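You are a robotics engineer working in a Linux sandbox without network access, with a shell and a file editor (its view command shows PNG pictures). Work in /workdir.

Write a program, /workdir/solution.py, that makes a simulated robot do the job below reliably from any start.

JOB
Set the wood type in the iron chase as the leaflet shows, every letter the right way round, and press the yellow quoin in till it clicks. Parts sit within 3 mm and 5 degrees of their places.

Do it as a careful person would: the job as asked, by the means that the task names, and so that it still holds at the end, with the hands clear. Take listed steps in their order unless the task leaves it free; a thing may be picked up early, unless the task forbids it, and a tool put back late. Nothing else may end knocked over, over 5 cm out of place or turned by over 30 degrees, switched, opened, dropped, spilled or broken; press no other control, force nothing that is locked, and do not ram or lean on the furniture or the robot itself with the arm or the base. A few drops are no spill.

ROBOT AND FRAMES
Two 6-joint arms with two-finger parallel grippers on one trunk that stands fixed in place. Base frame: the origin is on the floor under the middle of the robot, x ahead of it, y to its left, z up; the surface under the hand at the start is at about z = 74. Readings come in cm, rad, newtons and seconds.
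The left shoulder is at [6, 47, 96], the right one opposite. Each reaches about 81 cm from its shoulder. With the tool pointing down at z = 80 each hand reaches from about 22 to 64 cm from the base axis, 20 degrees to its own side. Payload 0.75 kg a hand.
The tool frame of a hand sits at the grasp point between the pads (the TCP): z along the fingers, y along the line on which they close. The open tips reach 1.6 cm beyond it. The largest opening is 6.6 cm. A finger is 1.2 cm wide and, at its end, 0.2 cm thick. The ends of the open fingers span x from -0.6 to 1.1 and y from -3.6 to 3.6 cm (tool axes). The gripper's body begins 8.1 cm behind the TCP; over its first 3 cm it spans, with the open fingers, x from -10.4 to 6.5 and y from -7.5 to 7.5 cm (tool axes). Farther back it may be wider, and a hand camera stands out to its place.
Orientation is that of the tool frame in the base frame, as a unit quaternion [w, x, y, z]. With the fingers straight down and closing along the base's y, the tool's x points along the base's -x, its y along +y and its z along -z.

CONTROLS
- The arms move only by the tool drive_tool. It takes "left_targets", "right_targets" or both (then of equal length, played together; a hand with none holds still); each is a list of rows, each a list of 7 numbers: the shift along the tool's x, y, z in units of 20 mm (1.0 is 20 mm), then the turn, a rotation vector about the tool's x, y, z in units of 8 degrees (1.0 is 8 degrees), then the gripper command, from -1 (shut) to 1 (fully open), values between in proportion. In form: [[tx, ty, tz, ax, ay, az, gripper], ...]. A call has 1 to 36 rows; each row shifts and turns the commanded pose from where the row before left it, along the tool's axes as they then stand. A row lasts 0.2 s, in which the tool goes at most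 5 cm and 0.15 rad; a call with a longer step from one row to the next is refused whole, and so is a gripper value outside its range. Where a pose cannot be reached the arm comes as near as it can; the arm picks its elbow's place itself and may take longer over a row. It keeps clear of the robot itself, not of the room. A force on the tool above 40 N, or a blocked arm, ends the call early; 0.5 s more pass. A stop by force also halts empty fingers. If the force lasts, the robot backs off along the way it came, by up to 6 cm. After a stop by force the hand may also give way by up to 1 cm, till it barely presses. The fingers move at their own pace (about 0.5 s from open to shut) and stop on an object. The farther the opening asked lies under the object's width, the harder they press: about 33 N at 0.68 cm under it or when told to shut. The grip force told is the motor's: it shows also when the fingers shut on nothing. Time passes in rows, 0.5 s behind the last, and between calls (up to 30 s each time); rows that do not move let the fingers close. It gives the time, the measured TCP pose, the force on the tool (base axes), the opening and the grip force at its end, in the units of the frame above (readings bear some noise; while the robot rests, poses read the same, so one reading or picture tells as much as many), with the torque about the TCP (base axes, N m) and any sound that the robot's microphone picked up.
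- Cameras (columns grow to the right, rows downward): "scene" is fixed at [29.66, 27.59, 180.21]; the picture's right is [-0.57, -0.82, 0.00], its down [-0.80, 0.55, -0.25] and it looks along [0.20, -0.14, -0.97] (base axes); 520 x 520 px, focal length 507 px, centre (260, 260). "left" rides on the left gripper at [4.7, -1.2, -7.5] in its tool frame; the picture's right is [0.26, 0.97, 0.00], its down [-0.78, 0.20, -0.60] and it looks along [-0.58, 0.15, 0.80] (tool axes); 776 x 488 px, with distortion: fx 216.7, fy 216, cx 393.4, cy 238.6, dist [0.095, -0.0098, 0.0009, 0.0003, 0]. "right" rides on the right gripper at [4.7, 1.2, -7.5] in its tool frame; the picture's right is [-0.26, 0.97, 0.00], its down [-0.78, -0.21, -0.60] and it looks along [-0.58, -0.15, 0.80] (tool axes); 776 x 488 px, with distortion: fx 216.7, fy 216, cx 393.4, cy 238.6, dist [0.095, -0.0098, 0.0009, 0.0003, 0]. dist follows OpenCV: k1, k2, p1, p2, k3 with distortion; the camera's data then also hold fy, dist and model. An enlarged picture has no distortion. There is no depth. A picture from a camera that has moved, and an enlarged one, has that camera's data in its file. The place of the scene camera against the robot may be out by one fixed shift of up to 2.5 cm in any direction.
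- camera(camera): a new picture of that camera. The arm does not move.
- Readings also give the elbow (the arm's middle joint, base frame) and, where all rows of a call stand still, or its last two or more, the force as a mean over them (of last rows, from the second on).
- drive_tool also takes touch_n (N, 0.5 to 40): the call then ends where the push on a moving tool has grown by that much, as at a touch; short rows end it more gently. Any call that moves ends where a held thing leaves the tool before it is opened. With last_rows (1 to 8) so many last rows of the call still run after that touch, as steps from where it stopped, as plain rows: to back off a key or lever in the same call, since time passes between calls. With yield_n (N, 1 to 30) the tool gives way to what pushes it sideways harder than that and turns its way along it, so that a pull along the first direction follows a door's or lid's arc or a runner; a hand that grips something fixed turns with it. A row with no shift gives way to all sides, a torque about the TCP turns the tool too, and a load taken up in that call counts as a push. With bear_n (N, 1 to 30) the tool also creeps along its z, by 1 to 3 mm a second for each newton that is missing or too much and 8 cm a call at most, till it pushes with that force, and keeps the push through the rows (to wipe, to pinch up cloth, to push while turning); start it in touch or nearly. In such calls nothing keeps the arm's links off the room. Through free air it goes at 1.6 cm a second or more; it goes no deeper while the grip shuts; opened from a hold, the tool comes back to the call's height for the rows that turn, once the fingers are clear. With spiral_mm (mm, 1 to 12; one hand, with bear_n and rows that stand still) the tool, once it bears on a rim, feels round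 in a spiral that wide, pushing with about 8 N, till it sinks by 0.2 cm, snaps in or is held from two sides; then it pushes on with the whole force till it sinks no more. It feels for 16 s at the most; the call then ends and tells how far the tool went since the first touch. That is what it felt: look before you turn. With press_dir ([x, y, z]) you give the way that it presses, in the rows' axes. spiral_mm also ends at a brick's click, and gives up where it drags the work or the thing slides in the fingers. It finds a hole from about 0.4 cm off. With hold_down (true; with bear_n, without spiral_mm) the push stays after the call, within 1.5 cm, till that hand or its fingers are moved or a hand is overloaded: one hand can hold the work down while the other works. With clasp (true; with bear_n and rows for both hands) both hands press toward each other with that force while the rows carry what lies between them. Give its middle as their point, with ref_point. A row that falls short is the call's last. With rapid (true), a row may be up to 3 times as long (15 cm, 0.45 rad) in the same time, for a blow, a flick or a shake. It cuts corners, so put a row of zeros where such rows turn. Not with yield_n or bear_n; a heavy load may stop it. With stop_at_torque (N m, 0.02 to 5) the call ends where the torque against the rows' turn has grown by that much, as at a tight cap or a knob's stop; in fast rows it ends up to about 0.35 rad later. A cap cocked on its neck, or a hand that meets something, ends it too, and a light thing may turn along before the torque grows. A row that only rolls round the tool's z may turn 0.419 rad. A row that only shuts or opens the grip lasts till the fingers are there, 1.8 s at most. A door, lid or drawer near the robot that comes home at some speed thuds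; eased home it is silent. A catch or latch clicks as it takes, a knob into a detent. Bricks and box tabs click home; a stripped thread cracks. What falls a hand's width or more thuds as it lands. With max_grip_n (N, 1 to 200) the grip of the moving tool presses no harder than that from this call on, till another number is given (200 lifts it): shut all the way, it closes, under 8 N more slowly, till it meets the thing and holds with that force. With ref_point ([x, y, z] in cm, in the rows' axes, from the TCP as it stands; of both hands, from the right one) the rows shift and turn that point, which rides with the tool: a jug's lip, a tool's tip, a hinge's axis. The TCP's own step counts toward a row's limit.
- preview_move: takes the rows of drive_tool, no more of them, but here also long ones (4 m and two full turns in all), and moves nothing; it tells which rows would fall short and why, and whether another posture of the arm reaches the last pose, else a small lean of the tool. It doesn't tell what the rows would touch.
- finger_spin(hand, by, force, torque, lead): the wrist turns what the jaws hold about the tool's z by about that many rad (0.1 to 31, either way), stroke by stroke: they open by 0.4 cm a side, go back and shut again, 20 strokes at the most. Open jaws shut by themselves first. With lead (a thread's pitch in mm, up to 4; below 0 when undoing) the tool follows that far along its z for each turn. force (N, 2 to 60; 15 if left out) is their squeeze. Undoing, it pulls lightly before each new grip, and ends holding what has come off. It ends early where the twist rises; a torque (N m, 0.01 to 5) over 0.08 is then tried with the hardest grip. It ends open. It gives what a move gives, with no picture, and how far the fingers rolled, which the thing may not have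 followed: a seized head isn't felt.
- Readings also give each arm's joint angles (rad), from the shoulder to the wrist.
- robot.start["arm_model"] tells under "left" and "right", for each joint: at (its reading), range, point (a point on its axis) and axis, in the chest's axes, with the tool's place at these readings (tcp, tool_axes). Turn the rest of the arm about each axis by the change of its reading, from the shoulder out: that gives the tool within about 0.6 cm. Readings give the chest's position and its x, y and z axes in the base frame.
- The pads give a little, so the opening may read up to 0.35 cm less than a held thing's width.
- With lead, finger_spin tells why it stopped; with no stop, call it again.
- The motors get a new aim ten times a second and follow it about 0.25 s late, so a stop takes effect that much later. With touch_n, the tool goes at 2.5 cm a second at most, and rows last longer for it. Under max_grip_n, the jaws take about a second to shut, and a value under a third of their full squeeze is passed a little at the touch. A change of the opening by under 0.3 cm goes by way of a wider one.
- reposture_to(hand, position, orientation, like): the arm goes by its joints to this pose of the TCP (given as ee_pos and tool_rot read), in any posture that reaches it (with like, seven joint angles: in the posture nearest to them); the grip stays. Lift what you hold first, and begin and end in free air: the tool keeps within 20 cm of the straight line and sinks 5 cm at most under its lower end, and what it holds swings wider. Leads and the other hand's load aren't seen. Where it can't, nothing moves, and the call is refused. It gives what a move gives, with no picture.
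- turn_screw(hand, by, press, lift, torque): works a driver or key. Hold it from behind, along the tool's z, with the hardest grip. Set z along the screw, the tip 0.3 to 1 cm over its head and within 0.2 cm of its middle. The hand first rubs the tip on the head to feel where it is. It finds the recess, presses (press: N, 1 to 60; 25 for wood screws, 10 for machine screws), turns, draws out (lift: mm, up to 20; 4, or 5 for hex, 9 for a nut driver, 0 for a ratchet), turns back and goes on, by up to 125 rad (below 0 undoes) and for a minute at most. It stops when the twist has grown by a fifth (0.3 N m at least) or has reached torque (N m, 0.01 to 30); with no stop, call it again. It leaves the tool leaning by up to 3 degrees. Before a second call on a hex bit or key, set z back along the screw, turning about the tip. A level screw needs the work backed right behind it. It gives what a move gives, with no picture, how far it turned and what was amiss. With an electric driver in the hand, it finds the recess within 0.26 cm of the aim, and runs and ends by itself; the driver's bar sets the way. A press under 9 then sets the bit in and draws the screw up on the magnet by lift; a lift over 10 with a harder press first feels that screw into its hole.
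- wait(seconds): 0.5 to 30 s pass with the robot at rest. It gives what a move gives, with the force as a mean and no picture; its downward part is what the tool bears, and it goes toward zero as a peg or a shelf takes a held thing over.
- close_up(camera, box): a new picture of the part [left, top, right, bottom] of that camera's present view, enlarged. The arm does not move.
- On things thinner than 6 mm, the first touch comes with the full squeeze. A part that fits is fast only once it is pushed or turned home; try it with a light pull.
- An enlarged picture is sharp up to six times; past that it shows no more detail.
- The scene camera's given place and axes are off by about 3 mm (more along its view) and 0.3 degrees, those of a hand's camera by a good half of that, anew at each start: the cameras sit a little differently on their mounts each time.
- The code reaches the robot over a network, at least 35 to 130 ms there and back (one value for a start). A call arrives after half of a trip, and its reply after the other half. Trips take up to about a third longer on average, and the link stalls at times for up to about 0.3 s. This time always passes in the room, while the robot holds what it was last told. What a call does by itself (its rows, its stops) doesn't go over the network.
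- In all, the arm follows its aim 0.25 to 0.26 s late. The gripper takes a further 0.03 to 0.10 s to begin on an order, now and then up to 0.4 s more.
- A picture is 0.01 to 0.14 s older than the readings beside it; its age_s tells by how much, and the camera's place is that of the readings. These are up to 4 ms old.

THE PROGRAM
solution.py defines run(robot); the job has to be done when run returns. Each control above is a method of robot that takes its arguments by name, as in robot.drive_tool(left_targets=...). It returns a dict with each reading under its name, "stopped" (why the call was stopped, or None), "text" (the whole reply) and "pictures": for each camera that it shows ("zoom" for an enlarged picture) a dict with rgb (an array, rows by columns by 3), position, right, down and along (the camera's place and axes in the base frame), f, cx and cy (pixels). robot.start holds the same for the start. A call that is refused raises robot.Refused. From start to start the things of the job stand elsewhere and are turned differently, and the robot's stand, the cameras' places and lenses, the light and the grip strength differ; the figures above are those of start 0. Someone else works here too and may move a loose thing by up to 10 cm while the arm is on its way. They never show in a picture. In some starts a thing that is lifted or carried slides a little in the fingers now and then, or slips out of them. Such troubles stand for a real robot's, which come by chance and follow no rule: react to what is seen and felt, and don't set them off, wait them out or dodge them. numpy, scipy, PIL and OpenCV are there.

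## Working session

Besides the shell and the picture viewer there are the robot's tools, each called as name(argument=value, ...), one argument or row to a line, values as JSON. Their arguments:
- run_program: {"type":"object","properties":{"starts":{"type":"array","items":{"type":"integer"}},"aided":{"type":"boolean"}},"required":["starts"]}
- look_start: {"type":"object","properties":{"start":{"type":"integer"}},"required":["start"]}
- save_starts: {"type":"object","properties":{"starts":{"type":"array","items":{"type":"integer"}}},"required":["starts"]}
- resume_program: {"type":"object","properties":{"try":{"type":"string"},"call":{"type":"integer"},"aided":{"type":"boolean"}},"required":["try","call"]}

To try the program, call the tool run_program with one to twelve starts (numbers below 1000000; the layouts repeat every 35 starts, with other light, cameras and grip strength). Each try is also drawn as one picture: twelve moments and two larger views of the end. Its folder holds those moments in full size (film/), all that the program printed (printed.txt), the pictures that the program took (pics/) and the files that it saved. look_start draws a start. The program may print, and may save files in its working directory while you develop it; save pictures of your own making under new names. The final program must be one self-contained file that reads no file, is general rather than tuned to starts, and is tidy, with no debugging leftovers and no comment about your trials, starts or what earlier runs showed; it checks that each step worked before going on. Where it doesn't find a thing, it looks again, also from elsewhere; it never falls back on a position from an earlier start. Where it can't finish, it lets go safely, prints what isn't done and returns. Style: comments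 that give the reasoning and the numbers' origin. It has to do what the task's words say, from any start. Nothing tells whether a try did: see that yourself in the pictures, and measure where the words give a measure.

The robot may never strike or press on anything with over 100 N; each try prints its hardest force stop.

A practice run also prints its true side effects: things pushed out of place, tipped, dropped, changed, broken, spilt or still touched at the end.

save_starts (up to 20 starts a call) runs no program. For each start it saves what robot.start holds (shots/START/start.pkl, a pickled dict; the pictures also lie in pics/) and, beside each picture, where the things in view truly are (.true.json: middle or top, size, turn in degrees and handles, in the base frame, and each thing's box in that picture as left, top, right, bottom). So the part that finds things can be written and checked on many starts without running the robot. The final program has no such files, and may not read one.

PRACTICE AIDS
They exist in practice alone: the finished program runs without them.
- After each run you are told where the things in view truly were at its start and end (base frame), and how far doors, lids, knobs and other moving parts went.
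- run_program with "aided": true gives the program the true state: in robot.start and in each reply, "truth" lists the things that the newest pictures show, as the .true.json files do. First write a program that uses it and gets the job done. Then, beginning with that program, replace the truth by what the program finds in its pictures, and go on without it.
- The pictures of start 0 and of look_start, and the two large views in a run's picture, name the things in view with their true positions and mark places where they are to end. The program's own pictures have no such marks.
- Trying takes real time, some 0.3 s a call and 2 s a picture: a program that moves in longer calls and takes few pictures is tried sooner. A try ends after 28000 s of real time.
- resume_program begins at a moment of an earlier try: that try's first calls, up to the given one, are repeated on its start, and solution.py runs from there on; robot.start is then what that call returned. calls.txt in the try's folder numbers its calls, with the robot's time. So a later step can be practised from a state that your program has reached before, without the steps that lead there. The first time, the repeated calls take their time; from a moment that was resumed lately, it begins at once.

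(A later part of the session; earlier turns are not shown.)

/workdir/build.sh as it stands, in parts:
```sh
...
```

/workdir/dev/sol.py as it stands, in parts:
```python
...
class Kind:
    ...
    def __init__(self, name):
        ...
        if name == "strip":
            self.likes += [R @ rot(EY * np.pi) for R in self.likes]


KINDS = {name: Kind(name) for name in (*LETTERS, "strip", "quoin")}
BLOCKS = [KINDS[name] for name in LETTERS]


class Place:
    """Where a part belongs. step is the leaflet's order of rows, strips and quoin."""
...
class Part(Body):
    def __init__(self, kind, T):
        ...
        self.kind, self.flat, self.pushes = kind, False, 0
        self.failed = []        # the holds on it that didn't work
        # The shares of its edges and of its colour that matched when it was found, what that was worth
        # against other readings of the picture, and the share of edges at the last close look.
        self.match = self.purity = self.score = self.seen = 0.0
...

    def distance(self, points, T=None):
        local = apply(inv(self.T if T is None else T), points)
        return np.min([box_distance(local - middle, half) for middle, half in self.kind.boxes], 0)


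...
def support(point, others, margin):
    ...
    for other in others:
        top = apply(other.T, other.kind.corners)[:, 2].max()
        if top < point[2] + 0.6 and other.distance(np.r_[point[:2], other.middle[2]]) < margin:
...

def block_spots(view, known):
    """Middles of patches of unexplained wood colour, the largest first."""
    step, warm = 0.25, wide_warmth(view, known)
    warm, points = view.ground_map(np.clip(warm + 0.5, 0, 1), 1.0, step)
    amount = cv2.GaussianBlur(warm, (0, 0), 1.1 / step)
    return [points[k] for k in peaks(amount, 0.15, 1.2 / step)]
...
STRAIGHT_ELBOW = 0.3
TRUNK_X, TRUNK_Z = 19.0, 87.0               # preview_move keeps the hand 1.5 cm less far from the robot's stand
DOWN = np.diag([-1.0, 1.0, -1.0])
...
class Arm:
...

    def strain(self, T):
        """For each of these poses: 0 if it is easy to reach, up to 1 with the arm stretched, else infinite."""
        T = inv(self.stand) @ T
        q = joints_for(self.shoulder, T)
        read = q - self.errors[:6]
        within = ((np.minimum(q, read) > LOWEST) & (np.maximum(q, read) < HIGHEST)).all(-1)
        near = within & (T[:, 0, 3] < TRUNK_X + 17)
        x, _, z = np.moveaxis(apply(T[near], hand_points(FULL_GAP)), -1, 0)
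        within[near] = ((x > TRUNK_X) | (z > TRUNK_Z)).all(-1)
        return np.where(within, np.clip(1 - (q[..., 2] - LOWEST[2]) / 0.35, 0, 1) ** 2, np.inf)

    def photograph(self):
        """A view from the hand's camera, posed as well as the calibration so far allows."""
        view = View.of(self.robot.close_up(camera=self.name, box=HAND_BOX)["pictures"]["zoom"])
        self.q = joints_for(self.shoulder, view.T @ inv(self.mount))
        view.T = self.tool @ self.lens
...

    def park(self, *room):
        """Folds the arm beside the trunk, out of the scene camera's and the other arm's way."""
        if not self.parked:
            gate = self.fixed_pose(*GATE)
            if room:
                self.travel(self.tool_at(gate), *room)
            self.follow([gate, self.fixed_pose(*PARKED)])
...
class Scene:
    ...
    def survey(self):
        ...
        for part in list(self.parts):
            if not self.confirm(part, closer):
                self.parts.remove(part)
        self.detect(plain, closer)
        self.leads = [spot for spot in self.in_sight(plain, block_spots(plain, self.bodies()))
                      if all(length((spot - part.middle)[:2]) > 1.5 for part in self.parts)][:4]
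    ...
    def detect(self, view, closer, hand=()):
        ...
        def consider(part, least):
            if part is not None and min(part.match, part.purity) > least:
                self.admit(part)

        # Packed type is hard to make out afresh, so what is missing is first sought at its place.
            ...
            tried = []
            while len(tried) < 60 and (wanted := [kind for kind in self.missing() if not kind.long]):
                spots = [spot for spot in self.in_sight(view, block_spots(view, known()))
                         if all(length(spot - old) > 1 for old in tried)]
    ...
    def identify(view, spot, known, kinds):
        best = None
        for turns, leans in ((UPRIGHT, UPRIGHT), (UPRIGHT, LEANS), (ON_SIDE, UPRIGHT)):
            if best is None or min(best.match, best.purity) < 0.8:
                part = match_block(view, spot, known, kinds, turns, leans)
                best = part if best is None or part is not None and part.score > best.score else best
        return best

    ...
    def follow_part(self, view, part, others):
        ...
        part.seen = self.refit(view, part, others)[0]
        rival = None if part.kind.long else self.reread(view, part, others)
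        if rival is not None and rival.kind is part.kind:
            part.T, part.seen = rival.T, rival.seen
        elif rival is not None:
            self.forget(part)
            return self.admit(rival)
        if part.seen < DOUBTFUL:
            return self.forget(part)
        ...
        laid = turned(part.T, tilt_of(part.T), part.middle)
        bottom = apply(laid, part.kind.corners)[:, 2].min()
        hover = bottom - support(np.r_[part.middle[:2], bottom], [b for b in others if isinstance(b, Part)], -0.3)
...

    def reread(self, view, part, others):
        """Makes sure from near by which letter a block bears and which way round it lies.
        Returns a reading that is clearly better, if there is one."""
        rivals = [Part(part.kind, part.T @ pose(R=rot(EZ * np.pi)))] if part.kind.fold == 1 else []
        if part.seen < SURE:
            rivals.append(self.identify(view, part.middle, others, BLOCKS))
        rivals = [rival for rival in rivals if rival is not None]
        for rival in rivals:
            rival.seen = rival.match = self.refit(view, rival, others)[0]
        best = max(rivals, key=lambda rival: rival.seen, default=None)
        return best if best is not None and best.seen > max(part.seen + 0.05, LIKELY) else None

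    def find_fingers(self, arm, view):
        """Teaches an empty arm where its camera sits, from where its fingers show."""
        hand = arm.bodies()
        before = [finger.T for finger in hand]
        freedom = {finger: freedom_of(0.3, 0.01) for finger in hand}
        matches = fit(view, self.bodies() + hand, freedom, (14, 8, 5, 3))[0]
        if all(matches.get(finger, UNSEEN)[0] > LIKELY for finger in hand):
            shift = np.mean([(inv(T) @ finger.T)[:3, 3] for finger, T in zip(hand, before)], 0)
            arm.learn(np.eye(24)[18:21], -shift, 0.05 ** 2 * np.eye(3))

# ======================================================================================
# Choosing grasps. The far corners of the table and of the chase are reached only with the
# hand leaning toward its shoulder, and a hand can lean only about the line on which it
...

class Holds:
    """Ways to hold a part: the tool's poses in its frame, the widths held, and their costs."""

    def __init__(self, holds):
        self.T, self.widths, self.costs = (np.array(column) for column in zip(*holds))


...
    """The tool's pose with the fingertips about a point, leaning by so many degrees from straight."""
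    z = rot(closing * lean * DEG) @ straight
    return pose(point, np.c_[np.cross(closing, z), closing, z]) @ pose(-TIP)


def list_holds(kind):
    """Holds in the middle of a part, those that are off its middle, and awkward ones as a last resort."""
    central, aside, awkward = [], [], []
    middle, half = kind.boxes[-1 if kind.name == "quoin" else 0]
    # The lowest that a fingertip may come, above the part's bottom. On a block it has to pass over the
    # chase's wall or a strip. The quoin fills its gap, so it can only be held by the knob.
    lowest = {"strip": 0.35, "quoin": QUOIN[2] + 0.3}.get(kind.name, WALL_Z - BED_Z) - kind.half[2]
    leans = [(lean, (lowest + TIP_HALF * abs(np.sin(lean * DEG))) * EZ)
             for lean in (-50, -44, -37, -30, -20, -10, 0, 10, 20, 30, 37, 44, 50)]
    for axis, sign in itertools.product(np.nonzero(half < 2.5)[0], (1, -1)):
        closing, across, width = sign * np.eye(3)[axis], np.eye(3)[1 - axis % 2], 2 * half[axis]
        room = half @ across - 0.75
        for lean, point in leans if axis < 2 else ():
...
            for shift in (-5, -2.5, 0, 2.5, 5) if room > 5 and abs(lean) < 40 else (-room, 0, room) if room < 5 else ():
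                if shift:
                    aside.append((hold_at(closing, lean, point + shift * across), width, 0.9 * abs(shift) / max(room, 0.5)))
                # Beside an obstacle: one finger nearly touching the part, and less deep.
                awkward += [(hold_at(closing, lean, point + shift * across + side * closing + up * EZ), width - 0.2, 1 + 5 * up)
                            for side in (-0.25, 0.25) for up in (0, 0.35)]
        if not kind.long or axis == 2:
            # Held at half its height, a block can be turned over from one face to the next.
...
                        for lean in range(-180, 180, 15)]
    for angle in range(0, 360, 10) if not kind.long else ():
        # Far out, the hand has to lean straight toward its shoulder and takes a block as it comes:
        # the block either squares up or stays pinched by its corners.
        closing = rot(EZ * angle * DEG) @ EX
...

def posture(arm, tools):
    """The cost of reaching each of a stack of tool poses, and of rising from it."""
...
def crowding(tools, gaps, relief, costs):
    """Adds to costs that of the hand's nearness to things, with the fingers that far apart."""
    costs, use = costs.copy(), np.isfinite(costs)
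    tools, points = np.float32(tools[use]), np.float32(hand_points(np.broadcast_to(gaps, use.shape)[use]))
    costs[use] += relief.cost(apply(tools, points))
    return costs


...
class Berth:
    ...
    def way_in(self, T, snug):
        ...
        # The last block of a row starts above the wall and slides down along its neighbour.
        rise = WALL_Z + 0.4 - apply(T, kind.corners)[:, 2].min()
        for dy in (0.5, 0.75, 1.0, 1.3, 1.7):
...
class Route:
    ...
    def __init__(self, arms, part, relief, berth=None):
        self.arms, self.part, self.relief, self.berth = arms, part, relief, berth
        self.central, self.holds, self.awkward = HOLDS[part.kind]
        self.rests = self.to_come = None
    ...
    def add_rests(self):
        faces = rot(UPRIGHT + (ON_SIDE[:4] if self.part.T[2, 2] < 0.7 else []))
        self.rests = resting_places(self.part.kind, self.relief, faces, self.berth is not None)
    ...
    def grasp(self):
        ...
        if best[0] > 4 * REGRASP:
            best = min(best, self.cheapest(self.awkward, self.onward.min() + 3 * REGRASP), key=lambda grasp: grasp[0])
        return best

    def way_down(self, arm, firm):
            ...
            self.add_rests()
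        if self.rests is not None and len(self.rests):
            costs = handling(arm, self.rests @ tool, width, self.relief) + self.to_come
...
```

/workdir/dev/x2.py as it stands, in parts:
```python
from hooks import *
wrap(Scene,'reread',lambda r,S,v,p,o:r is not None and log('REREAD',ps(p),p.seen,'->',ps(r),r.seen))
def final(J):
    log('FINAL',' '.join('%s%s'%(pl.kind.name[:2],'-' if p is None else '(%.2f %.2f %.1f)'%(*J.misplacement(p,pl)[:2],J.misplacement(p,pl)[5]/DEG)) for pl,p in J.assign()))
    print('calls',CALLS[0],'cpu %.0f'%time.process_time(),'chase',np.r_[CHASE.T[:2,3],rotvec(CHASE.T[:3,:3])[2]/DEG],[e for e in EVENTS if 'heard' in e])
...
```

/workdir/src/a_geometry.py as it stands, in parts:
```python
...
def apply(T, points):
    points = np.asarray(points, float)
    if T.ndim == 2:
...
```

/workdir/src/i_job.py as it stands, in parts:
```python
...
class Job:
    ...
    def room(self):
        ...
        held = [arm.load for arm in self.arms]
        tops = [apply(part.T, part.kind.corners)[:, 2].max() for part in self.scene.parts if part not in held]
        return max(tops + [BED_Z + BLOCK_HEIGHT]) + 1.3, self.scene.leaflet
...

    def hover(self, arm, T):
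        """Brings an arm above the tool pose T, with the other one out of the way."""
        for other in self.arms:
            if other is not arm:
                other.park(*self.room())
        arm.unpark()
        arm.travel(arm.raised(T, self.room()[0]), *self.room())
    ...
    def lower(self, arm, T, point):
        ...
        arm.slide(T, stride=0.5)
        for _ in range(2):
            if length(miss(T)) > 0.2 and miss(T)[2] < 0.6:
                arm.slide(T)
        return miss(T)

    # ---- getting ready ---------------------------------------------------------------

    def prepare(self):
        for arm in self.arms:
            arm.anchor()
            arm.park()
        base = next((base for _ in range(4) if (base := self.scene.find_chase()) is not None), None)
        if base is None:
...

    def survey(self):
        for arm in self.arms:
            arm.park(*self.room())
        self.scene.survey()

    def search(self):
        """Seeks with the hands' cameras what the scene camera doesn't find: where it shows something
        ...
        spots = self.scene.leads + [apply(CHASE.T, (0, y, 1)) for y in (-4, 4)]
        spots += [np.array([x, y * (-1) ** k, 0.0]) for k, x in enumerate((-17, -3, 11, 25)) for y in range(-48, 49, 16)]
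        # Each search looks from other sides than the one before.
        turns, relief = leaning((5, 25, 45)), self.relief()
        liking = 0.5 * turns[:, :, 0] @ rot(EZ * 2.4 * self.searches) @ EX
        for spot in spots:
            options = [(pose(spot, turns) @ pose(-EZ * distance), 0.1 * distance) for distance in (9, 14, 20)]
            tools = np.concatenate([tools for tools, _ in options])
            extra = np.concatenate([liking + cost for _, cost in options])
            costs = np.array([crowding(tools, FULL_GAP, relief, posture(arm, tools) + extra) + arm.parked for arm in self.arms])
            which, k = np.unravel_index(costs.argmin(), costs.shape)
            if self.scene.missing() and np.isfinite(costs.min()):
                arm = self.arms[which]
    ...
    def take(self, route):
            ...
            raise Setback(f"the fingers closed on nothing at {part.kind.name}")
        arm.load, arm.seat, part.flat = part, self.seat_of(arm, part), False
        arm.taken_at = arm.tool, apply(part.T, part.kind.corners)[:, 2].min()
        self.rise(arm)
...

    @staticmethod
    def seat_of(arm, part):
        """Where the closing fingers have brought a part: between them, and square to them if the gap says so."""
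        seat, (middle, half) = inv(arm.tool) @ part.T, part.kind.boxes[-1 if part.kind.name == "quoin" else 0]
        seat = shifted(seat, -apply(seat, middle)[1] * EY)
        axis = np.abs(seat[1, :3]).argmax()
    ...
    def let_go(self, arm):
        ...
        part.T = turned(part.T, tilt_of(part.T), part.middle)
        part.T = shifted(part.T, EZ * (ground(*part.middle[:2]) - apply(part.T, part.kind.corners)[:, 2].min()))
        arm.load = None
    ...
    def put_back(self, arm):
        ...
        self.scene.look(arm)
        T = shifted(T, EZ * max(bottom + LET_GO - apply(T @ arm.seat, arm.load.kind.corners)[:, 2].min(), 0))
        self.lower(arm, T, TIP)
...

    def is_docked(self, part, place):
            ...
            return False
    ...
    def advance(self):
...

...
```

```bash
cd /workdir/dev; cat > t2.py <<'EOF'
from fake import *
class J0: pass
def load(run,call):
    st=pickle.load(open(f'/workdir/runs/{run}/st/{call}.pkl','rb'))
    class R: start=start(0); Refused=Exception
    J=Job(R); restore(J,f'/workdir/runs/{run}/st/{call}.pkl'); return J
def handpics(run,lo,hi):
    return [(f,q) for f in sorted(glob.glob(f'/workdir/runs/{run}/pics/*zoom.png')) if lo<=int(f.split('/')[-1][:3])<=hi for q in [loadpic(f)] if q['position'][2]<140]
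def view_of(J,arm,q):
    class R:
        def close_up(s,camera,box): return {'pictures':{'zoom':q}}
    arm.robot=R(); arm.gap=arm.opening=6.6
    return J.scene.look(arm)[0]
if __name__=='__main__':
    sol.Scene.look=Scene.look; ims=[]
    for run,call,hi,which in (('025_start55',51,78,[0,0,0,0,0,0,1]),('025_start36',55,59,[0,0])):
        J=load(run,call)
        for (f,q),w in zip(handpics(run,call+1,hi),which):
            v=view_of(J,J.arms[w],q); known=J.scene.bodies()+J.arms[w].bodies()
            sp=J.scene.in_sight(v,block_spots(v,known)); print(f[-20:],len(sp))
            wm=wide_warmth(v,known); im=np.uint8(v.rgb).copy(); im[wm>0]=(255,0,255)
            for s in sp: cv2.circle(im,tuple(np.int32(v.pixels(s))),5,(0,255,255),2)
            ims.append(cv2.resize(im,(520,327),interpolation=cv2.INTER_AREA))
    ims+= [ims[0]*0]*(-len(ims)%3)
    Image.fromarray(np.vstack([np.hstack(ims[i:i+3]) for i in range(0,len(ims),3)])).save('/tmp/v.png')
EOF
OMP_NUM_THREADS=1 python3 t2.py | grep -v look; rm -rf ov
```

```text
55/pics/054_zoom.png 5
55/pics/058_zoom.png 12
55/pics/061_zoom.png 0
55/pics/065_zoom.png 65
55/pics/067_zoom.png 200
55/pics/070_zoom.png 467
55/pics/073_zoom.png 15
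36/pics/058_zoom.png 3
```

View /tmp/v.png

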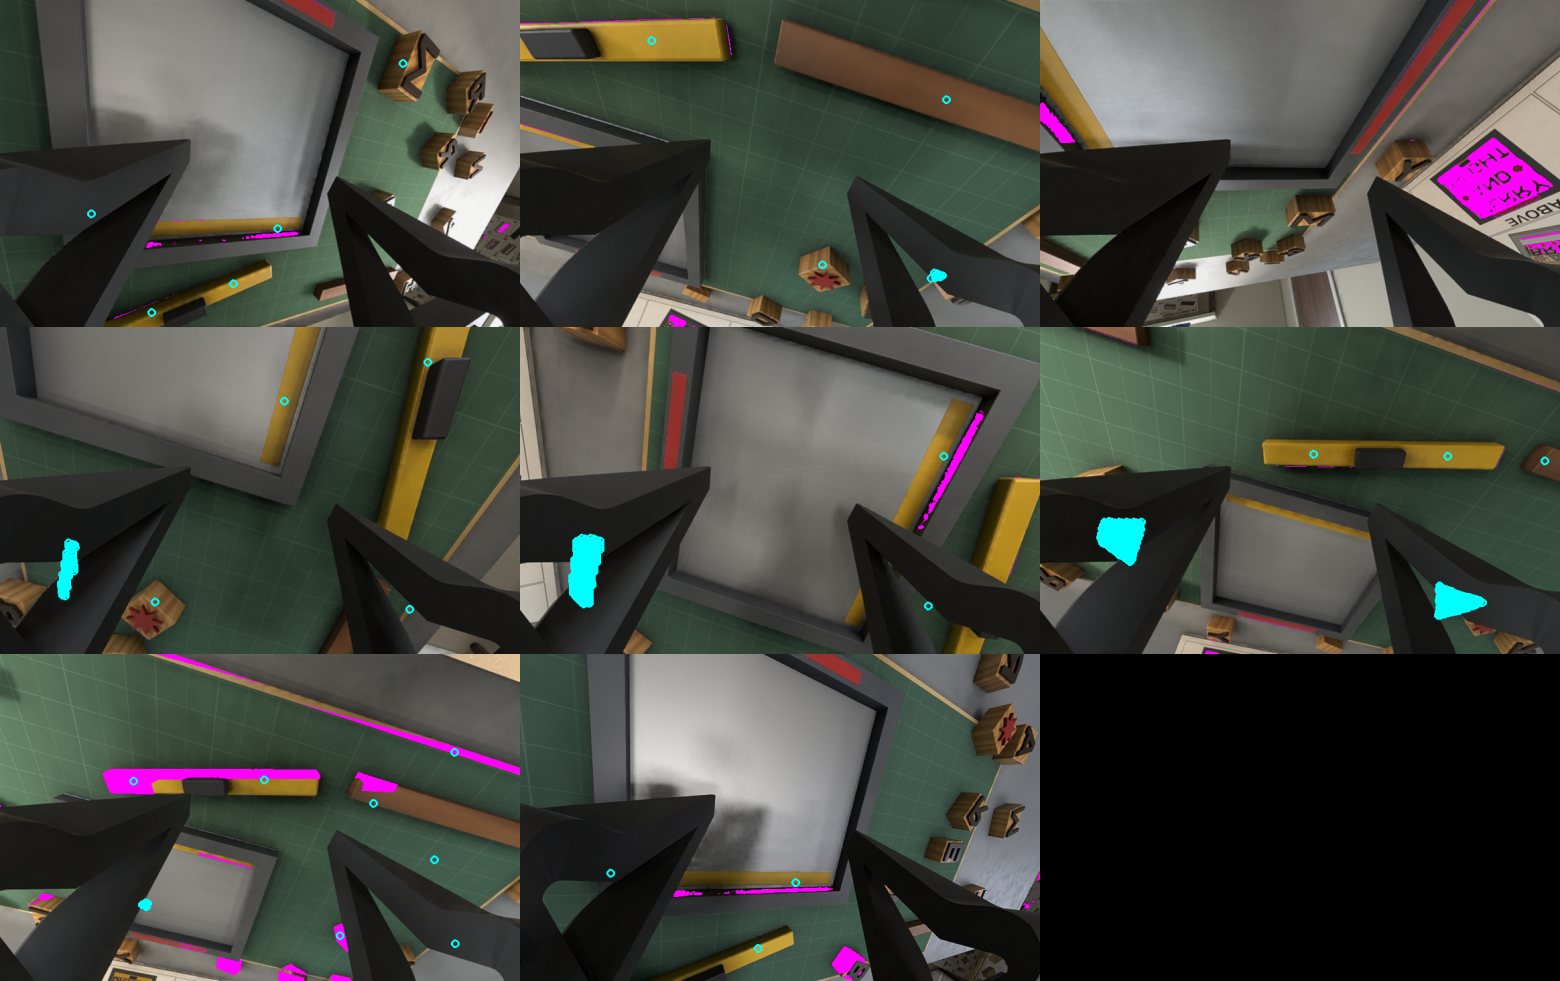

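```bash
cd /workdir/dev; python3 - <<'EOF'
from ed import *
sub('d','''    warm, points = view.ground_map(np.clip(warm + 0.5, 0, 1), 1.0, step)
''','''    warm, points = view.ground_map(np.clip(warm + 0.5, 0, 1) * (warm != 0), 1.0, step)    # pale wood counts too
''')
EOF
../build.sh; cat > t1.py <<'EOF'
from fake import *
R=Fake('/workdir/runs/025_start36',0,22,1); S=Scene(R); S.find_chase(); t=time.time()
idf=Scene.identify
def idn(view,spot,known,kinds):
    p=idf(view,spot,known,kinds)
    if p is None or p.match<.7: print('  spot',spot,len(kinds),p and (ps(p),p.match,p.purity))
    return p
Scene.identify=staticmethod(idn)
S.survey(); print(R.n,S.leads,time.time()-t)
plain=View.of(R.plain); plain.T=S.eye; spot=np.array([-17.5,-13.6,1.]); 
v=S.enlarge(plain,spot,28).window(spot,30,12); wm=warmth(v,Drawing(v,S.bodies()))
p=plain.window(spot,30,12); wm2=warmth(p,Drawing(p,S.bodies()))
g=lambda w:np.uint8(np.dstack([127+127*w]*3))
print(v.rgb[170:190:4,140:220:8].astype(int).reshape(-1,3).tolist())
Image.fromarray(np.hstack([np.uint8(v.rgb),g(wm),np.uint8(p.rgb),g(wm2)])).save('/tmp/v.png')
EOF
OMP_NUM_THREADS=1 python3 t1.py | cut -c1-700 | grep -v poses
```

```text
   3 chase (array([46.57,  4.84, 74.9 ]), array([ 0.  ,  0.  , -0.15])) (np.float64(0.9196217494089834), 846, np.float64(0.9522388059701492), 670)
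  21 survey 18 missing ['B'] st:92/0 st:97/0 qu:90/0 M:95/0 Y:88/0 R:92/0 H:93/0 R:89/0 R:86/0 D:95/0 G:88/0 T:94/0 E:75/0 *:92/0 *:95/0 I:89/0 N:92/0 A:91/0
15 [] 17.98605179786682
[[94, 81, 70], [115, 108, 101], [110, 93, 79], [143, 117, 91], [122, 103, 86], [114, 108, 101], [114, 108, 101], [130, 109, 89], [69, 57, 43], [115, 108, 101], [94, 81, 71], [116, 108, 101], [113, 97, 84], [136, 113, 89], [93, 79, 68], [115, 108, 101], [115, 107, 100], [131, 106, 84], [136, 111, 89], [85, 72, 59], [98, 85, 73], [115, 109, 102], [113, 99, 87], [129, 107, 88], [117, 110, 101], [115, 107, 101], [107, 95, 85], [143, 116, 89], [147, 120, 93], [134, 112, 94], [99, 85, 72], [116, 109, 102], [114, 105, 97], [101, 88, 77], [116, 109, 102], [114, 107, 100], [122, 103, 82], [157, 128, 96], [152, 124, 94], [99, 82, 67], [97, 83, 70], [116, 109, 101], [116, 107, 101], [116, 108, 101], [1
```

View /tmp/v.png

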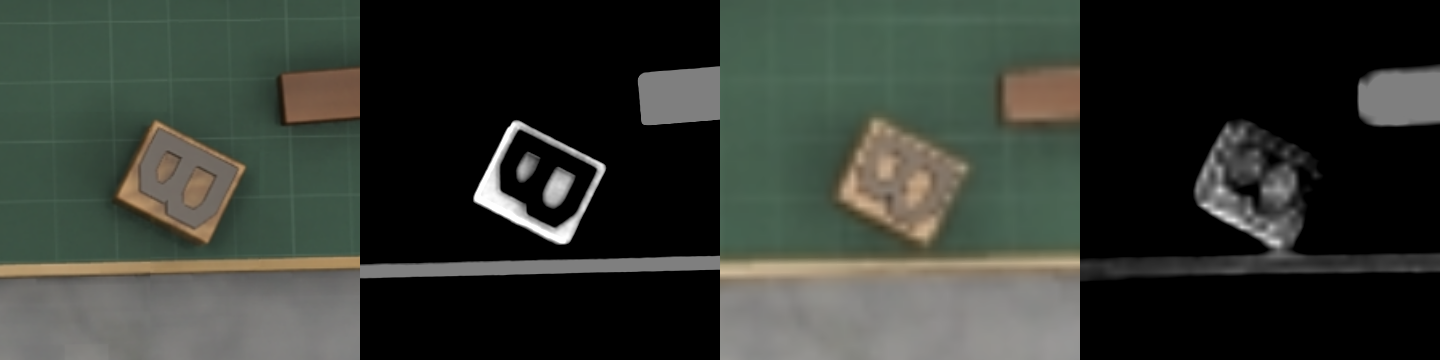

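```bash
cd /workdir/dev; cat > e4.py <<'EOF'
from ed import *
# ---- spots
sub('d','''def block_spots(view, known):
    """Middles of patches of unexplained wood colour, the largest first."""''','''def block_spots(view, known, pale=False):
    """Middles of patches of unexplained wood colour, the largest first. Glare leaves only a pale trace of it."""''')
sub('d','''np.clip(warm + 0.5, 0, 1) * (warm != 0), 1.0, step)    # pale wood counts too''','''np.clip(warm + (1.0 if pale else 0.5), 0, 1) * (warm != 0), 1.0, step)''')
sub('d','''        self.failed = []        # the holds on it that didn't work
''','''        self.failed = []        # the holds on it that didn't work
        self.hidden = False     # whether only a hand's camera has seen it where it lies
''')
sub('g','self.in_sight(view, block_spots(view, known()))','self.in_sight(view, block_spots(view, known(), not first))')
sub('g','''self.leads = [spot for spot in self.in_sight(plain, block_spots(plain, self.bodies()))''','''self.leads = [spot for spot in self.in_sight(plain, block_spots(plain, self.bodies(), True))''')
sub('g','''            if not self.confirm(part, closer):
                self.parts.remove(part)
''','''            if self.confirm(part, closer):
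                part.hidden = False
            elif not part.hidden:
                self.parts.remove(part)
''')
sub('g','''            if part is not None and min(part.match, part.purity) > least:
                self.admit(part)
''','''            if part is not None and min(part.match, part.purity) > (LIKELY if hand else least):
                part.hidden = bool(hand)
                self.admit(part)
''')
sub('g','while len(tried) < 60 and','while len(tried) < (40 if first else 10) and')
cut('g','    def reread(','    def find_fingers(','''    def reread(self, view, part, others):
        """Makes sure from near by which letter a block bears and which way round it lies.
        Returns the best reading; the one so far is given up only for one that is clearly better."""
        def fitted(kind, T):
            rival = Part(kind, T)
            rival.seen = rival.match = self.refit(view, rival, others)[0]
            return rival

        def merit(reading):
            step = self.step_between(reading, part.T) if reading.kind is part.kind else np.full(6, np.pi)
            return reading.seen + 0.05 * (length(step[3:]) < 45 * DEG)

        readings = [part]
        if part.seen < SURE and (rival := self.identify(view, part.middle, others, BLOCKS)):
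            readings.append(fitted(rival.kind, rival.T))
        # Many edges of a letter are the same upside down, so both ways are fitted from the best pose.
        for _ in range(2):
            best = max(readings, key=merit)
            if best.kind.fold == 1 and best.seen > DOUBTFUL and (best is not part or len(readings) < 3):
                readings.append(fitted(best.kind, best.T @ pose(R=rot(EZ * np.pi))))
        best = max(readings, key=merit)
        return best if best.seen > LIKELY else part

''')
sub('g','''            step = self.step_between(reading, part.T) if reading.kind is part.kind else np.full(6, np.pi)
            return reading.seen + 0.05 * (length(step[3:]) < 45 * DEG)
''','''            return reading.seen + 0.05 * (reading.kind is part.kind and length(reading.step_from(part.T)[3:]) < 45 * DEG)
''')
sub('g','''        for _ in range(2):
            best = max(readings, key=merit)
            if best.kind.fold == 1 and best.seen > DOUBTFUL and (best is not part or len(readings) < 3):
                readings.append(fitted(best.kind, best.T @ pose(R=rot(EZ * np.pi))))
        best = max(readings, key=merit)
        return best if best.seen > LIKELY else part
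''','''        best = None
        while best is not (best := max(readings, key=merit)):
            if best.kind.fold == 1 and best.seen > DOUBTFUL and len(readings) < 4:
                readings.append(fitted(best.kind, best.T @ pose(R=rot(EZ * np.pi))))
        return best if best.seen > LIKELY else part
''')
sub('g','''        rival = None if part.kind.long else self.reread(view, part, others)
        if rival is not None and rival.kind is part.kind:
            part.T, part.seen = rival.T, rival.seen
        elif rival is not None:
            self.forget(part)
            return self.admit(rival)
''','''        reading = part if part.kind.long else self.reread(view, part, others)
        if reading.kind is not part.kind:
            self.forget(part)
            return self.admit(reading)
        part.T, part.seen = reading.T, reading.seen
''')
sub('d','''    def distance(self, points, T=None):
        local = apply(inv(self.T if T is None else T), points)
        return np.min([box_distance(local - middle, half) for middle, half in self.kind.boxes], 0)
''','''    def distance(self, points):
        local = apply(inv(self.T), points)
        return np.min([box_distance(local - middle, half) for middle, half in self.kind.boxes], 0)

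    def step_from(self, T):
        """The step from the pose T to the nearest of the part's poses that look alike, in T's axes."""
        steps = [offset(inv(T) @ self.T @ pose(R=like), pose()) for like in self.kind.likes]
        return min(steps, key=lambda step: length(step[3:]))
''')
cut('i','    @staticmethod\n    def misplacement','    def is_docked','')
sub('i','''    def is_docked(self, part, place):''','''    @staticmethod
    def is_docked(part, place):''')
s=open('/workdir/src/i_job.py').read().replace('self.misplacement(part, place)','part.step_from(place.T)').replace('self.misplacement(part, self.place)','part.step_from(self.place.T)'); open('/workdir/src/i_job.py','w').write(s)
sub('x2.py',"J.misplacement(p,pl)[:2],J.misplacement(p,pl)[5]","p.step_from(pl.T)[:2],p.step_from(pl.T)[5]")
sub('x2.py',"r is not None and log('REREAD'","r is not p and log('REREAD'")
# ---- holds
sub('e','TRUNK_X, TRUNK_Z = 19.0, 87.0               # preview_move keeps the hand 1.5 cm less far from the robot\'s stand','TRUNK_X, TRUNK_Z = 18.5, 86.5               # 1 cm farther from the robot\'s stand than preview_move allows')
cut('h','class Holds:','def posture(','''class Holds:
    """Ways to hold a part: the tool's poses in its frame, the widths held, and their costs."""

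    def __init__(self, T, widths, costs):
        self.T, self.widths, self.costs = np.array(T), np.array(widths), np.array(costs)


def hold_at(closing, lean, point, straight=-EZ):
    """The tool's pose with the fingertips about a point, leaning by so many degrees from straight."""
    angle = np.asarray(lean)[..., None] * DEG
    straight = unit(straight - closing * (closing @ straight)[..., None])
    z = straight * np.cos(angle) + np.cross(closing, straight) * np.sin(angle)
    return pose(point, np.stack([np.cross(closing, z), closing, z], -1)) @ pose(-TIP)


def list_holds(kind):
    """The holds that are square to a part: those in its middle, and those followed by the others."""
    central, aside = [], []
    middle, half = kind.boxes[-1 if kind.name == "quoin" else 0]
    # The lowest that a fingertip may come, above the part's bottom. On a block it has to pass over the
    # chase's wall or a strip. The quoin fills its gap, so it can only be held by the knob.
    lowest = {"strip": 0.35, "quoin": QUOIN[2] + 0.3}.get(kind.name, WALL_Z - BED_Z) - kind.half[2]
    for axis, sign in itertools.product(np.nonzero(half < 2.5)[0], (1, -1)):
        closing, across, width = sign * np.eye(3)[axis], np.eye(3)[1 - axis % 2], 2 * half[axis]
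        room = half @ across - 0.75
        for lean in (-50, -44, -37, -30, -20, -10, 0, 10, 20, 30, 37, 44, 50) if axis < 2 else ():
            point = (lowest + TIP_HALF * abs(np.sin(lean * DEG))) * EZ
            central.append((hold_at(closing, lean, point), width, 0))
            shifts = (-room, room) if room < 5 else (-5, -2.5, 2.5, 5) if abs(lean) < 40 else ()
            aside += [(hold_at(closing, lean, point + shift * across), width, 0.9 * abs(shift) / max(room, 0.5))
                      for shift in shifts]
        if not kind.long:
            # Held at half its height, a block can be turned over from one face to the next.
            central += [(hold_at(closing, lean, middle, EX if axis == 2 else -EZ), width, 1 + 2 * (axis == 2))
                        for lean in range(-180, 180, 15)]
    return Holds(*zip(*central)), Holds(*zip(*central, *aside))


HOLDS = {kind: list_holds(kind) for kind in KINDS.values()}


def awkward_holds(part):
    """The last resort, for a part that lies far out, aslant or hemmed in: the fingers close askew or
    tipped, with one of them nearly touching, or less deep. They either square the part up or pinch its edges."""
    R, half = part.T[:3, :3], part.kind.half
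    normals = [sign * R[:, axis] for axis in range(3) for sign in (1, -1) if half[axis] < 2.5 and abs(R[2, axis]) < 0.75]
    askews, shifts = ((0, 8), (0, 3, 5.5)) if part.kind.long else ((0, 12, 24, 36), (0, 0.5 * half[:2].min()))
    options = (np.union1d(values, np.negative(values)) for values in (askews, (0, 9), range(0, 56, 5), shifts, (0, 0.25)))
    which, askew, tipped, lean, shift, side, up = (
        grid.ravel() for grid in np.meshgrid(range(len(normals)), *options, (0, 0.45)))
    x, y, z = np.array(normals)[which].T
    heading, slope = np.arctan2(y, x) + askew * DEG, np.arcsin(z) + tipped * DEG
    closing = np.c_[np.cos(heading) * np.cos(slope), np.sin(heading) * np.cos(slope), np.sin(slope)]
    along = unit(np.cross(EZ, closing))
    if part.kind.long:
        along = R[:, 1] * np.sign(along @ R[:, 1])[:, None]
    widths = 2 * np.abs(closing @ R) @ half - 0.8 * np.abs(side)
    height = up - 0.15 + TIP_HALF * np.abs(np.sin(lean * DEG)) + (widths / 2 + SPARE) * np.abs(np.sin(tipped * DEG)) / 2
    points = part.middle + shift[:, None] * along + side[:, None] * closing + height[:, None] * EZ
    costs = np.abs(askew) / 10 + np.abs(tipped) / 9 + np.abs(shift) / max(shifts) + 3 * np.abs(side) + 3 * up
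    # The tips have to stay under the top edge, and away from the knob of a quoin that isn't upright.
    usable = (height < half[2] - 0.15) & ((shift != 0) | (part.kind.name != "quoin") | (R[2, 2] > 0.7))
    return Holds(inv(part.T) @ hold_at(closing, lean, points)[usable], widths[usable], costs[usable])


''')
sub('h','''    costs, use = costs.copy(), np.isfinite(costs)
    tools, points = np.float32(tools[use]), np.float32(hand_points(np.broadcast_to(gaps, use.shape)[use]))
    costs[use] += relief.cost(apply(tools, points))
    return costs
''','''    costs, gaps, usable = costs.copy(), np.broadcast_to(gaps, costs.shape), np.argwhere(np.isfinite(costs))
    for first in range(0, len(usable), 2000):
        use = tuple(usable[first:first + 2000].T)
        costs[use] += relief.cost(apply(np.float32(tools[use]), np.float32(hand_points(gaps[use]))))
    return costs
''')
sub('h','self.central, self.holds, self.awkward = HOLDS[part.kind]','self.central, self.holds = HOLDS[part.kind]')
sub('h','''            best = min(best, self.cheapest(self.awkward, self.onward.min() + 3 * REGRASP), key=lambda grasp: grasp[0])
''','''            awkward = self.cheapest(awkward_holds(self.part), self.onward.min() + 3 * REGRASP)
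            best = min(best, awkward, key=lambda grasp: grasp[0])
''')
sub('h','''(ON_SIDE[:4] if self.part.T[2, 2] < 0.7 else []))''','''(ON_SIDE[:4] if self.part.T[2, 2] < 0.7 and not self.part.kind.long else []))''')
cut('h','        if self.rests is not None and len(self.rests):',None,'''        # A part that hangs badly in the fingers is let go aslant, and falls flat from there.
        for tilts in (UPRIGHT, LEANS, 2 * np.array(LEANS)) if self.rests is not None and len(self.rests) else ():
            for tilt in tilts if tilts is UPRIGHT or best[1] is None else ():
                rests = pose(self.rests[:, :3, 3], rot(tilt) @ self.rests[:, :3, :3])
                rests = shifted(rests, np.outer(self.part.kind.bottom(self.rests) - self.part.kind.bottom(rests), EZ))
                costs = handling(arm, rests @ tool, width, self.relief) + self.to_come + 20 * np.ptp(rests[0, 2, 3] - self.rests[0, 2, 3])
                if costs.min() < best[0]:
                    best = (costs.min(), [(rests[costs.argmin()], NO_FORCE)])
        return best[1]
''')
sub('h',' + self.to_come + 20 * np.ptp(rests[0, 2, 3] - self.rests[0, 2, 3])',' + self.to_come + rests[:, 2, 3] - self.rests[:, 2, 3]')
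sub('b','''            self.likes += [R @ rot(EY * np.pi) for R in self.likes]
''','''            self.likes += [R @ rot(EY * np.pi) for R in self.likes]

    def bottom(self, T):
        return apply(T, self.corners)[..., 2].min(-1)

    def top(self, T):
        return apply(T, self.corners)[..., 2].max(-1)
''')
sub('i','apply(part.T, part.kind.corners)[:, 2].max() for part in self.scene.parts','part.kind.top(part.T) for part in self.scene.parts')
sub('i','arm.tool, apply(part.T, part.kind.corners)[:, 2].min()','arm.tool, part.kind.bottom(part.T)')
sub('i','- apply(part.T, part.kind.corners)[:, 2].min()))','- part.kind.bottom(part.T)))')
sub('i','apply(T @ arm.seat, arm.load.kind.corners)[:, 2].min()','arm.load.kind.bottom(T @ arm.seat)')
sub('g','apply(laid, part.kind.corners)[:, 2].min()','part.kind.bottom(laid)')
sub('d','apply(other.T, other.kind.corners)[:, 2].max()','other.kind.top(other.T)')
sub('h','apply(T, kind.corners)[:, 2].min()','kind.bottom(T)')
sub('i','''        arm.load, arm.seat, part.flat = part, self.seat_of(arm, part), False
''','''        arm.load, arm.seat, part.flat, part.hidden = part, self.seat_of(arm, part), False, False
''')
sub('i','''        seat, (middle, half) = inv(arm.tool) @ part.T, part.kind.boxes[-1 if part.kind.name == "quoin" else 0]
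''','''        seat, boxes = inv(arm.tool) @ part.T, part.kind.boxes[:2 if part.kind.long else 1]
        middle, half = min(boxes, key=lambda box: box_distance(apply(inv(seat), TIP) - box[0], box[1]))
''')
# ---- end
sub('i','''                return self.survey() if self.order else None
''','''                if self.order:
                    self.survey()
                if self.locked and self.scene.missing():
                    self.search(whole_table=False)
                return self.park()
''')
sub('i','''    def survey(self):
        for arm in self.arms:
            arm.park(*self.room())
        self.scene.survey()

    def search(self):''','''    def survey(self):
        self.park()
        self.scene.survey()

    def search(self, whole_table=True):''')
sub('i','''        spots += [np.array([x, y * (-1) ** k, 0.0]) for k, x in enumerate((-17, -3, 11, 25)) for y in range(-48, 49, 16)]
''','''        for k, x in enumerate((-17, -3, 11, 25) if whole_table else ()):
            spots += [np.array([x, y * (-1) ** k, 0.0]) for y in range(-48, 49, 16)]
''')
sub('i','''    def hover(self, arm, T):
        """Brings an arm above the tool pose T, with the other one out of the way."""
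        for other in self.arms:
            if other is not arm:
                other.park(*self.room())
''','''    def park(self, but=None):
        for arm in self.arms:
            if arm is not but:
                arm.park(*self.room())

    def hover(self, arm, T):
        """Brings an arm above the tool pose T, with the other one out of the way."""
        self.park(but=arm)
''')
cut('i','        undone = []\n','        return undone','''        # The chase has only 2 mm to spare each way, so whatever lies in it with the quoin in is near enough.
        undone = [f"{place.kind.name} (step {place.step + 1}) isn't seen at its place"
                  for place, part in self.assign() if part is None]
''')
sub('i','''        return undone + ["nothing is set"] * (not self.order) + ["the quoin hasn't clicked"] * (not self.locked)''','''        return undone + ([] if self.locked else ["the quoin hasn't clicked" if self.order else "nothing is set"])''')
sub('i','''        for spot in spots:
            options =''','''        for spot in spots:
            if not self.scene.missing():
                break
            options =''')
sub('i','if self.scene.missing() and np.isfinite(costs.min()):','if np.isfinite(costs.min()):')
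sub('f','''        if not self.parked:
            gate = self.fixed_pose(*GATE)
            if room:
                self.travel(self.tool_at(gate), *room)''','''        if not self.parked:
            gate = self.fixed_pose(*GATE)
            if leaflet:
                self.travel(self.tool_at(gate), floor, leaflet)''')
sub('f','def park(self, *room):','def park(self, floor, leaflet):')
sub('i','''            arm.anchor()
            arm.park()
''','''            arm.anchor()
            arm.park(*self.room())
''')
EOF
python3 e4.py; ../build.sh; python3 names.py | grep -v shadows; cat p1.py | head -50; OMP_NUM_THREADS=1 python3 t1.py | cut -c1-300 | grep -v "poses\|^\[\["
```

```text
undefined self in top
undefined T in top
unused globals []
unused methods []
long lines 16
from hooks import *
bases=pickle.load(open('dev/bases.pkl','rb'))
class R: pass
def setup(s):
    r=R(); r.start=start(s); arms=[Arm(r,'left'),Arm(r,'right')]; b,eye,LT=bases[s]; th=truth(s)
    # correct the camera shift with the strips that lie at their usual place
    v=View.of(r.start['pictures']['scene']); v.T=eye; parts=[]
    for t in th:
        n=t['name']; k=KINDS['*' if 'star' in n else 'strip' if 'strip' in n else n.split()[1].upper()]
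        c=np.array(t['centre'],float); c[2]-=0.15*(not k.long)
        parts.append(Part(k,pose(c,rot(EZ*(t['yaw']+90)*DEG))))
    best=None
    w=warmth(v,Drawing(v,[BENCH])); w=cv2.GaussianBlur(np.clip(w,0,1),(0,0),4)
    for dx in np.arange(-3,3.1,.25):
        for dy in np.arange(-3,3.1,.25):
            B=shifted(b,(dx,dy,0)); sc=sample(w,v.pixels(apply(B,[p.middle for p in parts]))[None]).sum()
            if best is None or sc>best[0]: best=(sc,B)
    for a in arms: a.base=best[1]
    for p in parts:
        p.T=best[1]@p.T; p.T[2,3]=max(p.T[2,3],ground(*p.middle[:2])+p.kind.half[2])
    return arms,parts,Leaflet(LT)
if __name__=='__main__':
  for s in map(int,sys.argv[1:]):
    t0=time.time(); arms,parts,leaf=setup(s); side=-1 if inv(arms[0].base)[1,3]>0 else 1; out=[]; done=[]
    for pl in sorted(PLACES,key=lambda p:(p.step,-side*p.T[1,3])):
        c=[p for p in parts if p.kind is pl.kind]
        if not c: c=[Part(pl.kind,pose((-16.5,0,pl.kind.half[2])))]; parts.append(c[0])
        res=[]
        for p in c:
            rel=Relief([q for q in parts if q is not p]+done,leaf); B=Berth(pl,side,rel); r=Route(arms,p,rel,B); cost,arm,h,w=r.grasp()
            e=0; direct=B.best_ways(arm,h[None],np.array([w]))[0][0]; e=direct if np.isfinite(direct) else 0
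            res.append((cost,p,e,direct>6))
        cost,p,e,re=min(res,key=lambda x:x[0]); parts.remove(p); done.append(Part(pl.kind,shifted(pl.T,(0,.1*side,0))))
        out+=['%s%s%.0f/%.0f'%(pl.kind.name[:2],'+' if re else ':',cost,0 if re else e)+('(%.0f,%.0f,y%.0f)'%(*p.middle[:2],rotvec(p.T[:3,:3])[2]/DEG) if cost>8 else '')] if cost>4 else []
    print(s,inv(arms[0].base)[:2,3].round(0),' '.join(out),'%.0fs'%(time.time()-t0),flush=True)
   3 chase (array([46.57,  4.84, 74.9 ]), array([ 0.  ,  0.  , -0.15])) (np.float64(0.9196217494089834), 846, np.float64(0.9522388059701492), 670)
  34 survey 19 missing [] st:92/0 st:97/0 qu:90/0 M:95/0 Y:88/0 R:92/0 H:93/0 R:89/0 R:86/0 D:95/0 G:88/0 T:94/0 E:75/0 *:92/0 *:95/0 I:89/0 N:92/0 A:91/0 B:93/0
16 [array([9., 1., 1.]), array([-19.5 ,  31.25,   1.  ]), array([-20.25, -30.25,   1.  ]), array([10.5 , 30.75,  1.  ])] 31.029239892959595
```

```bash
cd /workdir/dev; cat > t3.py <<'EOF'
from t2 import *
for run,call in (('025_start26',286),('025_start36',134),('025_start55',231)):
    J=load(run,call); J.arms[0].parked=J.arms[1].parked=True
    for p in J.scene.parts:
        if beyond_opening(p.middle)>0 and (p.kind.name in('strip','quoin') or p.middle[0]>11):
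            t=time.time(); pl=next(pl for pl in J.order if pl.kind is p.kind); rel=J.relief(*[q for q in J.scene.parts if q is p or beyond_opening(q.middle)<0 and q.middle[0]<pl.T[0,3]+.5]); r=Route(J.arms,p,rel,Berth(pl,J.side,rel)); print(run,ps(p),end=' '); c,a,h,w=r.grasp(); T=p.T@h; print('     closing',h[:3,1],'%.1fs'%(time.time()-t))
EOF
OMP_NUM_THREADS=1 python3 t3.py | cut -c1-200
```

```text
025_start26 st(-16.53 21.57 0.57 y0.0 t0.0)    0   grasp cost 3.2 r w 1.7 tip [ 0.   -5.    0.03] lean 30
     closing [1. 0. 0.] 0.3s
025_start26 qu(-16.62 -0.02 0.55 y-0.3 t0.0)    0   grasp cost 0.5 l w 3.2 tip [0.   0.   0.85] lean 0
     closing [0. 1. 0.] 0.1s
025_start26 H(13.20 -19.01 0.61 y171.1 t19.6~)    1   grasp cost 0.7 r w 3.25 tip [0.   0.   0.38] lean 0
     closing [0. 1. 0.] 0.2s
025_start26 R(12.58 -28.00 0.70 y-1.9 t23.4~)    1   grasp cost 0.9 r w 3.0 tip [0.   0.   0.46] lean 7
     closing [ 0. -1.  0.] 0.1s
025_start36 st(-14.38 -25.35 0.58 y3.6 t0.0)    1   grasp cost 1.9 l w 1.7 tip [0.   5.   0.03] lean 30
     closing [-1.  0.  0.] 0.3s
025_start36 st(-17.56 29.06 0.58 y177.4 t0.0)    1   grasp cost 0.8 l w 1.7 tip [ 0.    0.   -0.05] lean 20
     closing [1. 0. 0.] 0.3s
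025_start36 qu(-14.93 3.44 0.55 y16.6 t0.0)    2   grasp cost 0.5 l w 1.1 tip [0.   0.   0.85] lean 0
     closing [1. 0. 0.] 0.1s
025_start36 R(16.31 -23.01 0.10 y-88.0 t0.0)    3   grasp cost 5.1 r w 3.4 tip [0.   0.   0.38] lean 20
     closing [1. 0. 0.] 1.1s
025_start36 R(13.36 -6.74 0.59 y9.9 t18.1~)    4   grasp cost 11.4 r w 3.4256483110754945 tip [-0.11 -0.    0.34] lean 41
     closing [ 0.05 -0.99 -0.15] 1.3s
025_start55 st(-16.54 21.57 0.57 y-0.0 t0.0)    5   grasp cost 11.8 l w 1.8594957177411648 tip [-0.    0.   -0.04] lean 9
     closing [ 0.99  0.   -0.16] 0.6s
025_start55 st(-16.57 -21.53 0.57 y0.5 t0.0)    5   grasp cost 11.8 r w 3.9659061239718443 tip [ 0.   -0.    0.03] lean 20
     closing [-0.99  0.14  0.  ] 0.3s
025_start55 qu(-13.85 2.90 0.55 y15.9 t0.1)    5   grasp cost 0.5 l w 1.1 tip [0.   0.   0.85] lean 0
     closing [1. 0. 0.] 0.1s
025_start55 I(13.36 8.68 -0.10 y-107.1 t90.0)    6   grasp cost 8.0 l w 3.4 tip [0. 0. 0.] lean 15
     closing [-1.  0.  0.] 1.3s
025_start55 B(11.07 25.28 1.00 y-177.9 t0.0)    6   grasp cost 0.7 l w 3.4 tip [0.   0.   0.29] lean 10
     closing [-1.  0.  0.] 0.1s
025_start55 D(11.21 18.16 1.00 y-117.0 t0.0)    6   grasp cost 0.5 l w 2.8 tip [0.  0.  0.2] lean 0
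     closing [0. 1. 0.] 0.1s
```

```bash
cd /workdir/dev; cat > e5.py <<'EOF'
from ed import *
sub('h','widths = 2 * np.abs(closing @ R) @ half - 0.8','widths = 2 * np.abs(closing @ R) @ np.where(half < 2.5, half, TIP_HALF) - 0.8')
cut('f','    def strain(self, T):','    def photograph','''    def strain(self, T):
        """For each of these poses: 0 if it is easy to reach, about 1 with the arm stretched or the hand
        close to the robot's stand, and infinite beyond that."""
        T = inv(self.stand) @ T
        q = joints_for(self.shoulder, T)
        read = q - self.errors[:6]
        within = ((np.minimum(q, read) > LOWEST) & (np.maximum(q, read) < HIGHEST)).all(-1)
        costs = np.where(within, np.clip(1 - (q[..., 2] - LOWEST[2]) / 0.35, 0, 1) ** 2, np.inf)
        near = within & (T[:, 0, 3] < TRUNK_X + 17)
        x, _, z = np.moveaxis(apply(np.float32(T[near]), np.float32(hand_points(FULL_GAP))), -1, 0)
        clear = np.maximum(x - TRUNK_X, z - TRUNK_Z).min(-1)
        costs[near] += np.where(clear > 0, np.clip(1 - clear, 0, 1), np.inf)
        return costs

''')
EOF
python3 e5.py; grep -n "^def apply" -A6 ../src/a_geometry.py; python3 - <<'EOF'
from ed import *
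sub('a','points = np.asarray(points, float)','points = np.asarray(points)')
EOF
../build.sh; OMP_NUM_THREADS=1 python3 t3.py | cut -c1-200 | grep -A1 "55 st"
```

```text
44:def apply(T, points):
45-    points = np.asarray(points, float)
46-    if T.ndim == 2:
47-        return points @ T[:3, :3].T + T[:3, 3]
48-    return points @ T[..., :3, :3].swapaxes(-1, -2) + T[..., None, :3, 3]
49-
50-
025_start55 st(-16.54 21.57 0.57 y-0.0 t0.0)    3   grasp cost 11.8 l w 1.8590031602734276 tip [-0.    0.   -0.04] lean 9
     closing [ 0.99  0.   -0.16] 0.3s
025_start55 st(-16.57 -21.53 0.57 y0.5 t0.0)    3   grasp cost 11.8 r w 1.8589861305267186 tip [-0.    0.   -0.04] lean 9
     closing [ 0.99  0.   -0.16] 0.3s
```

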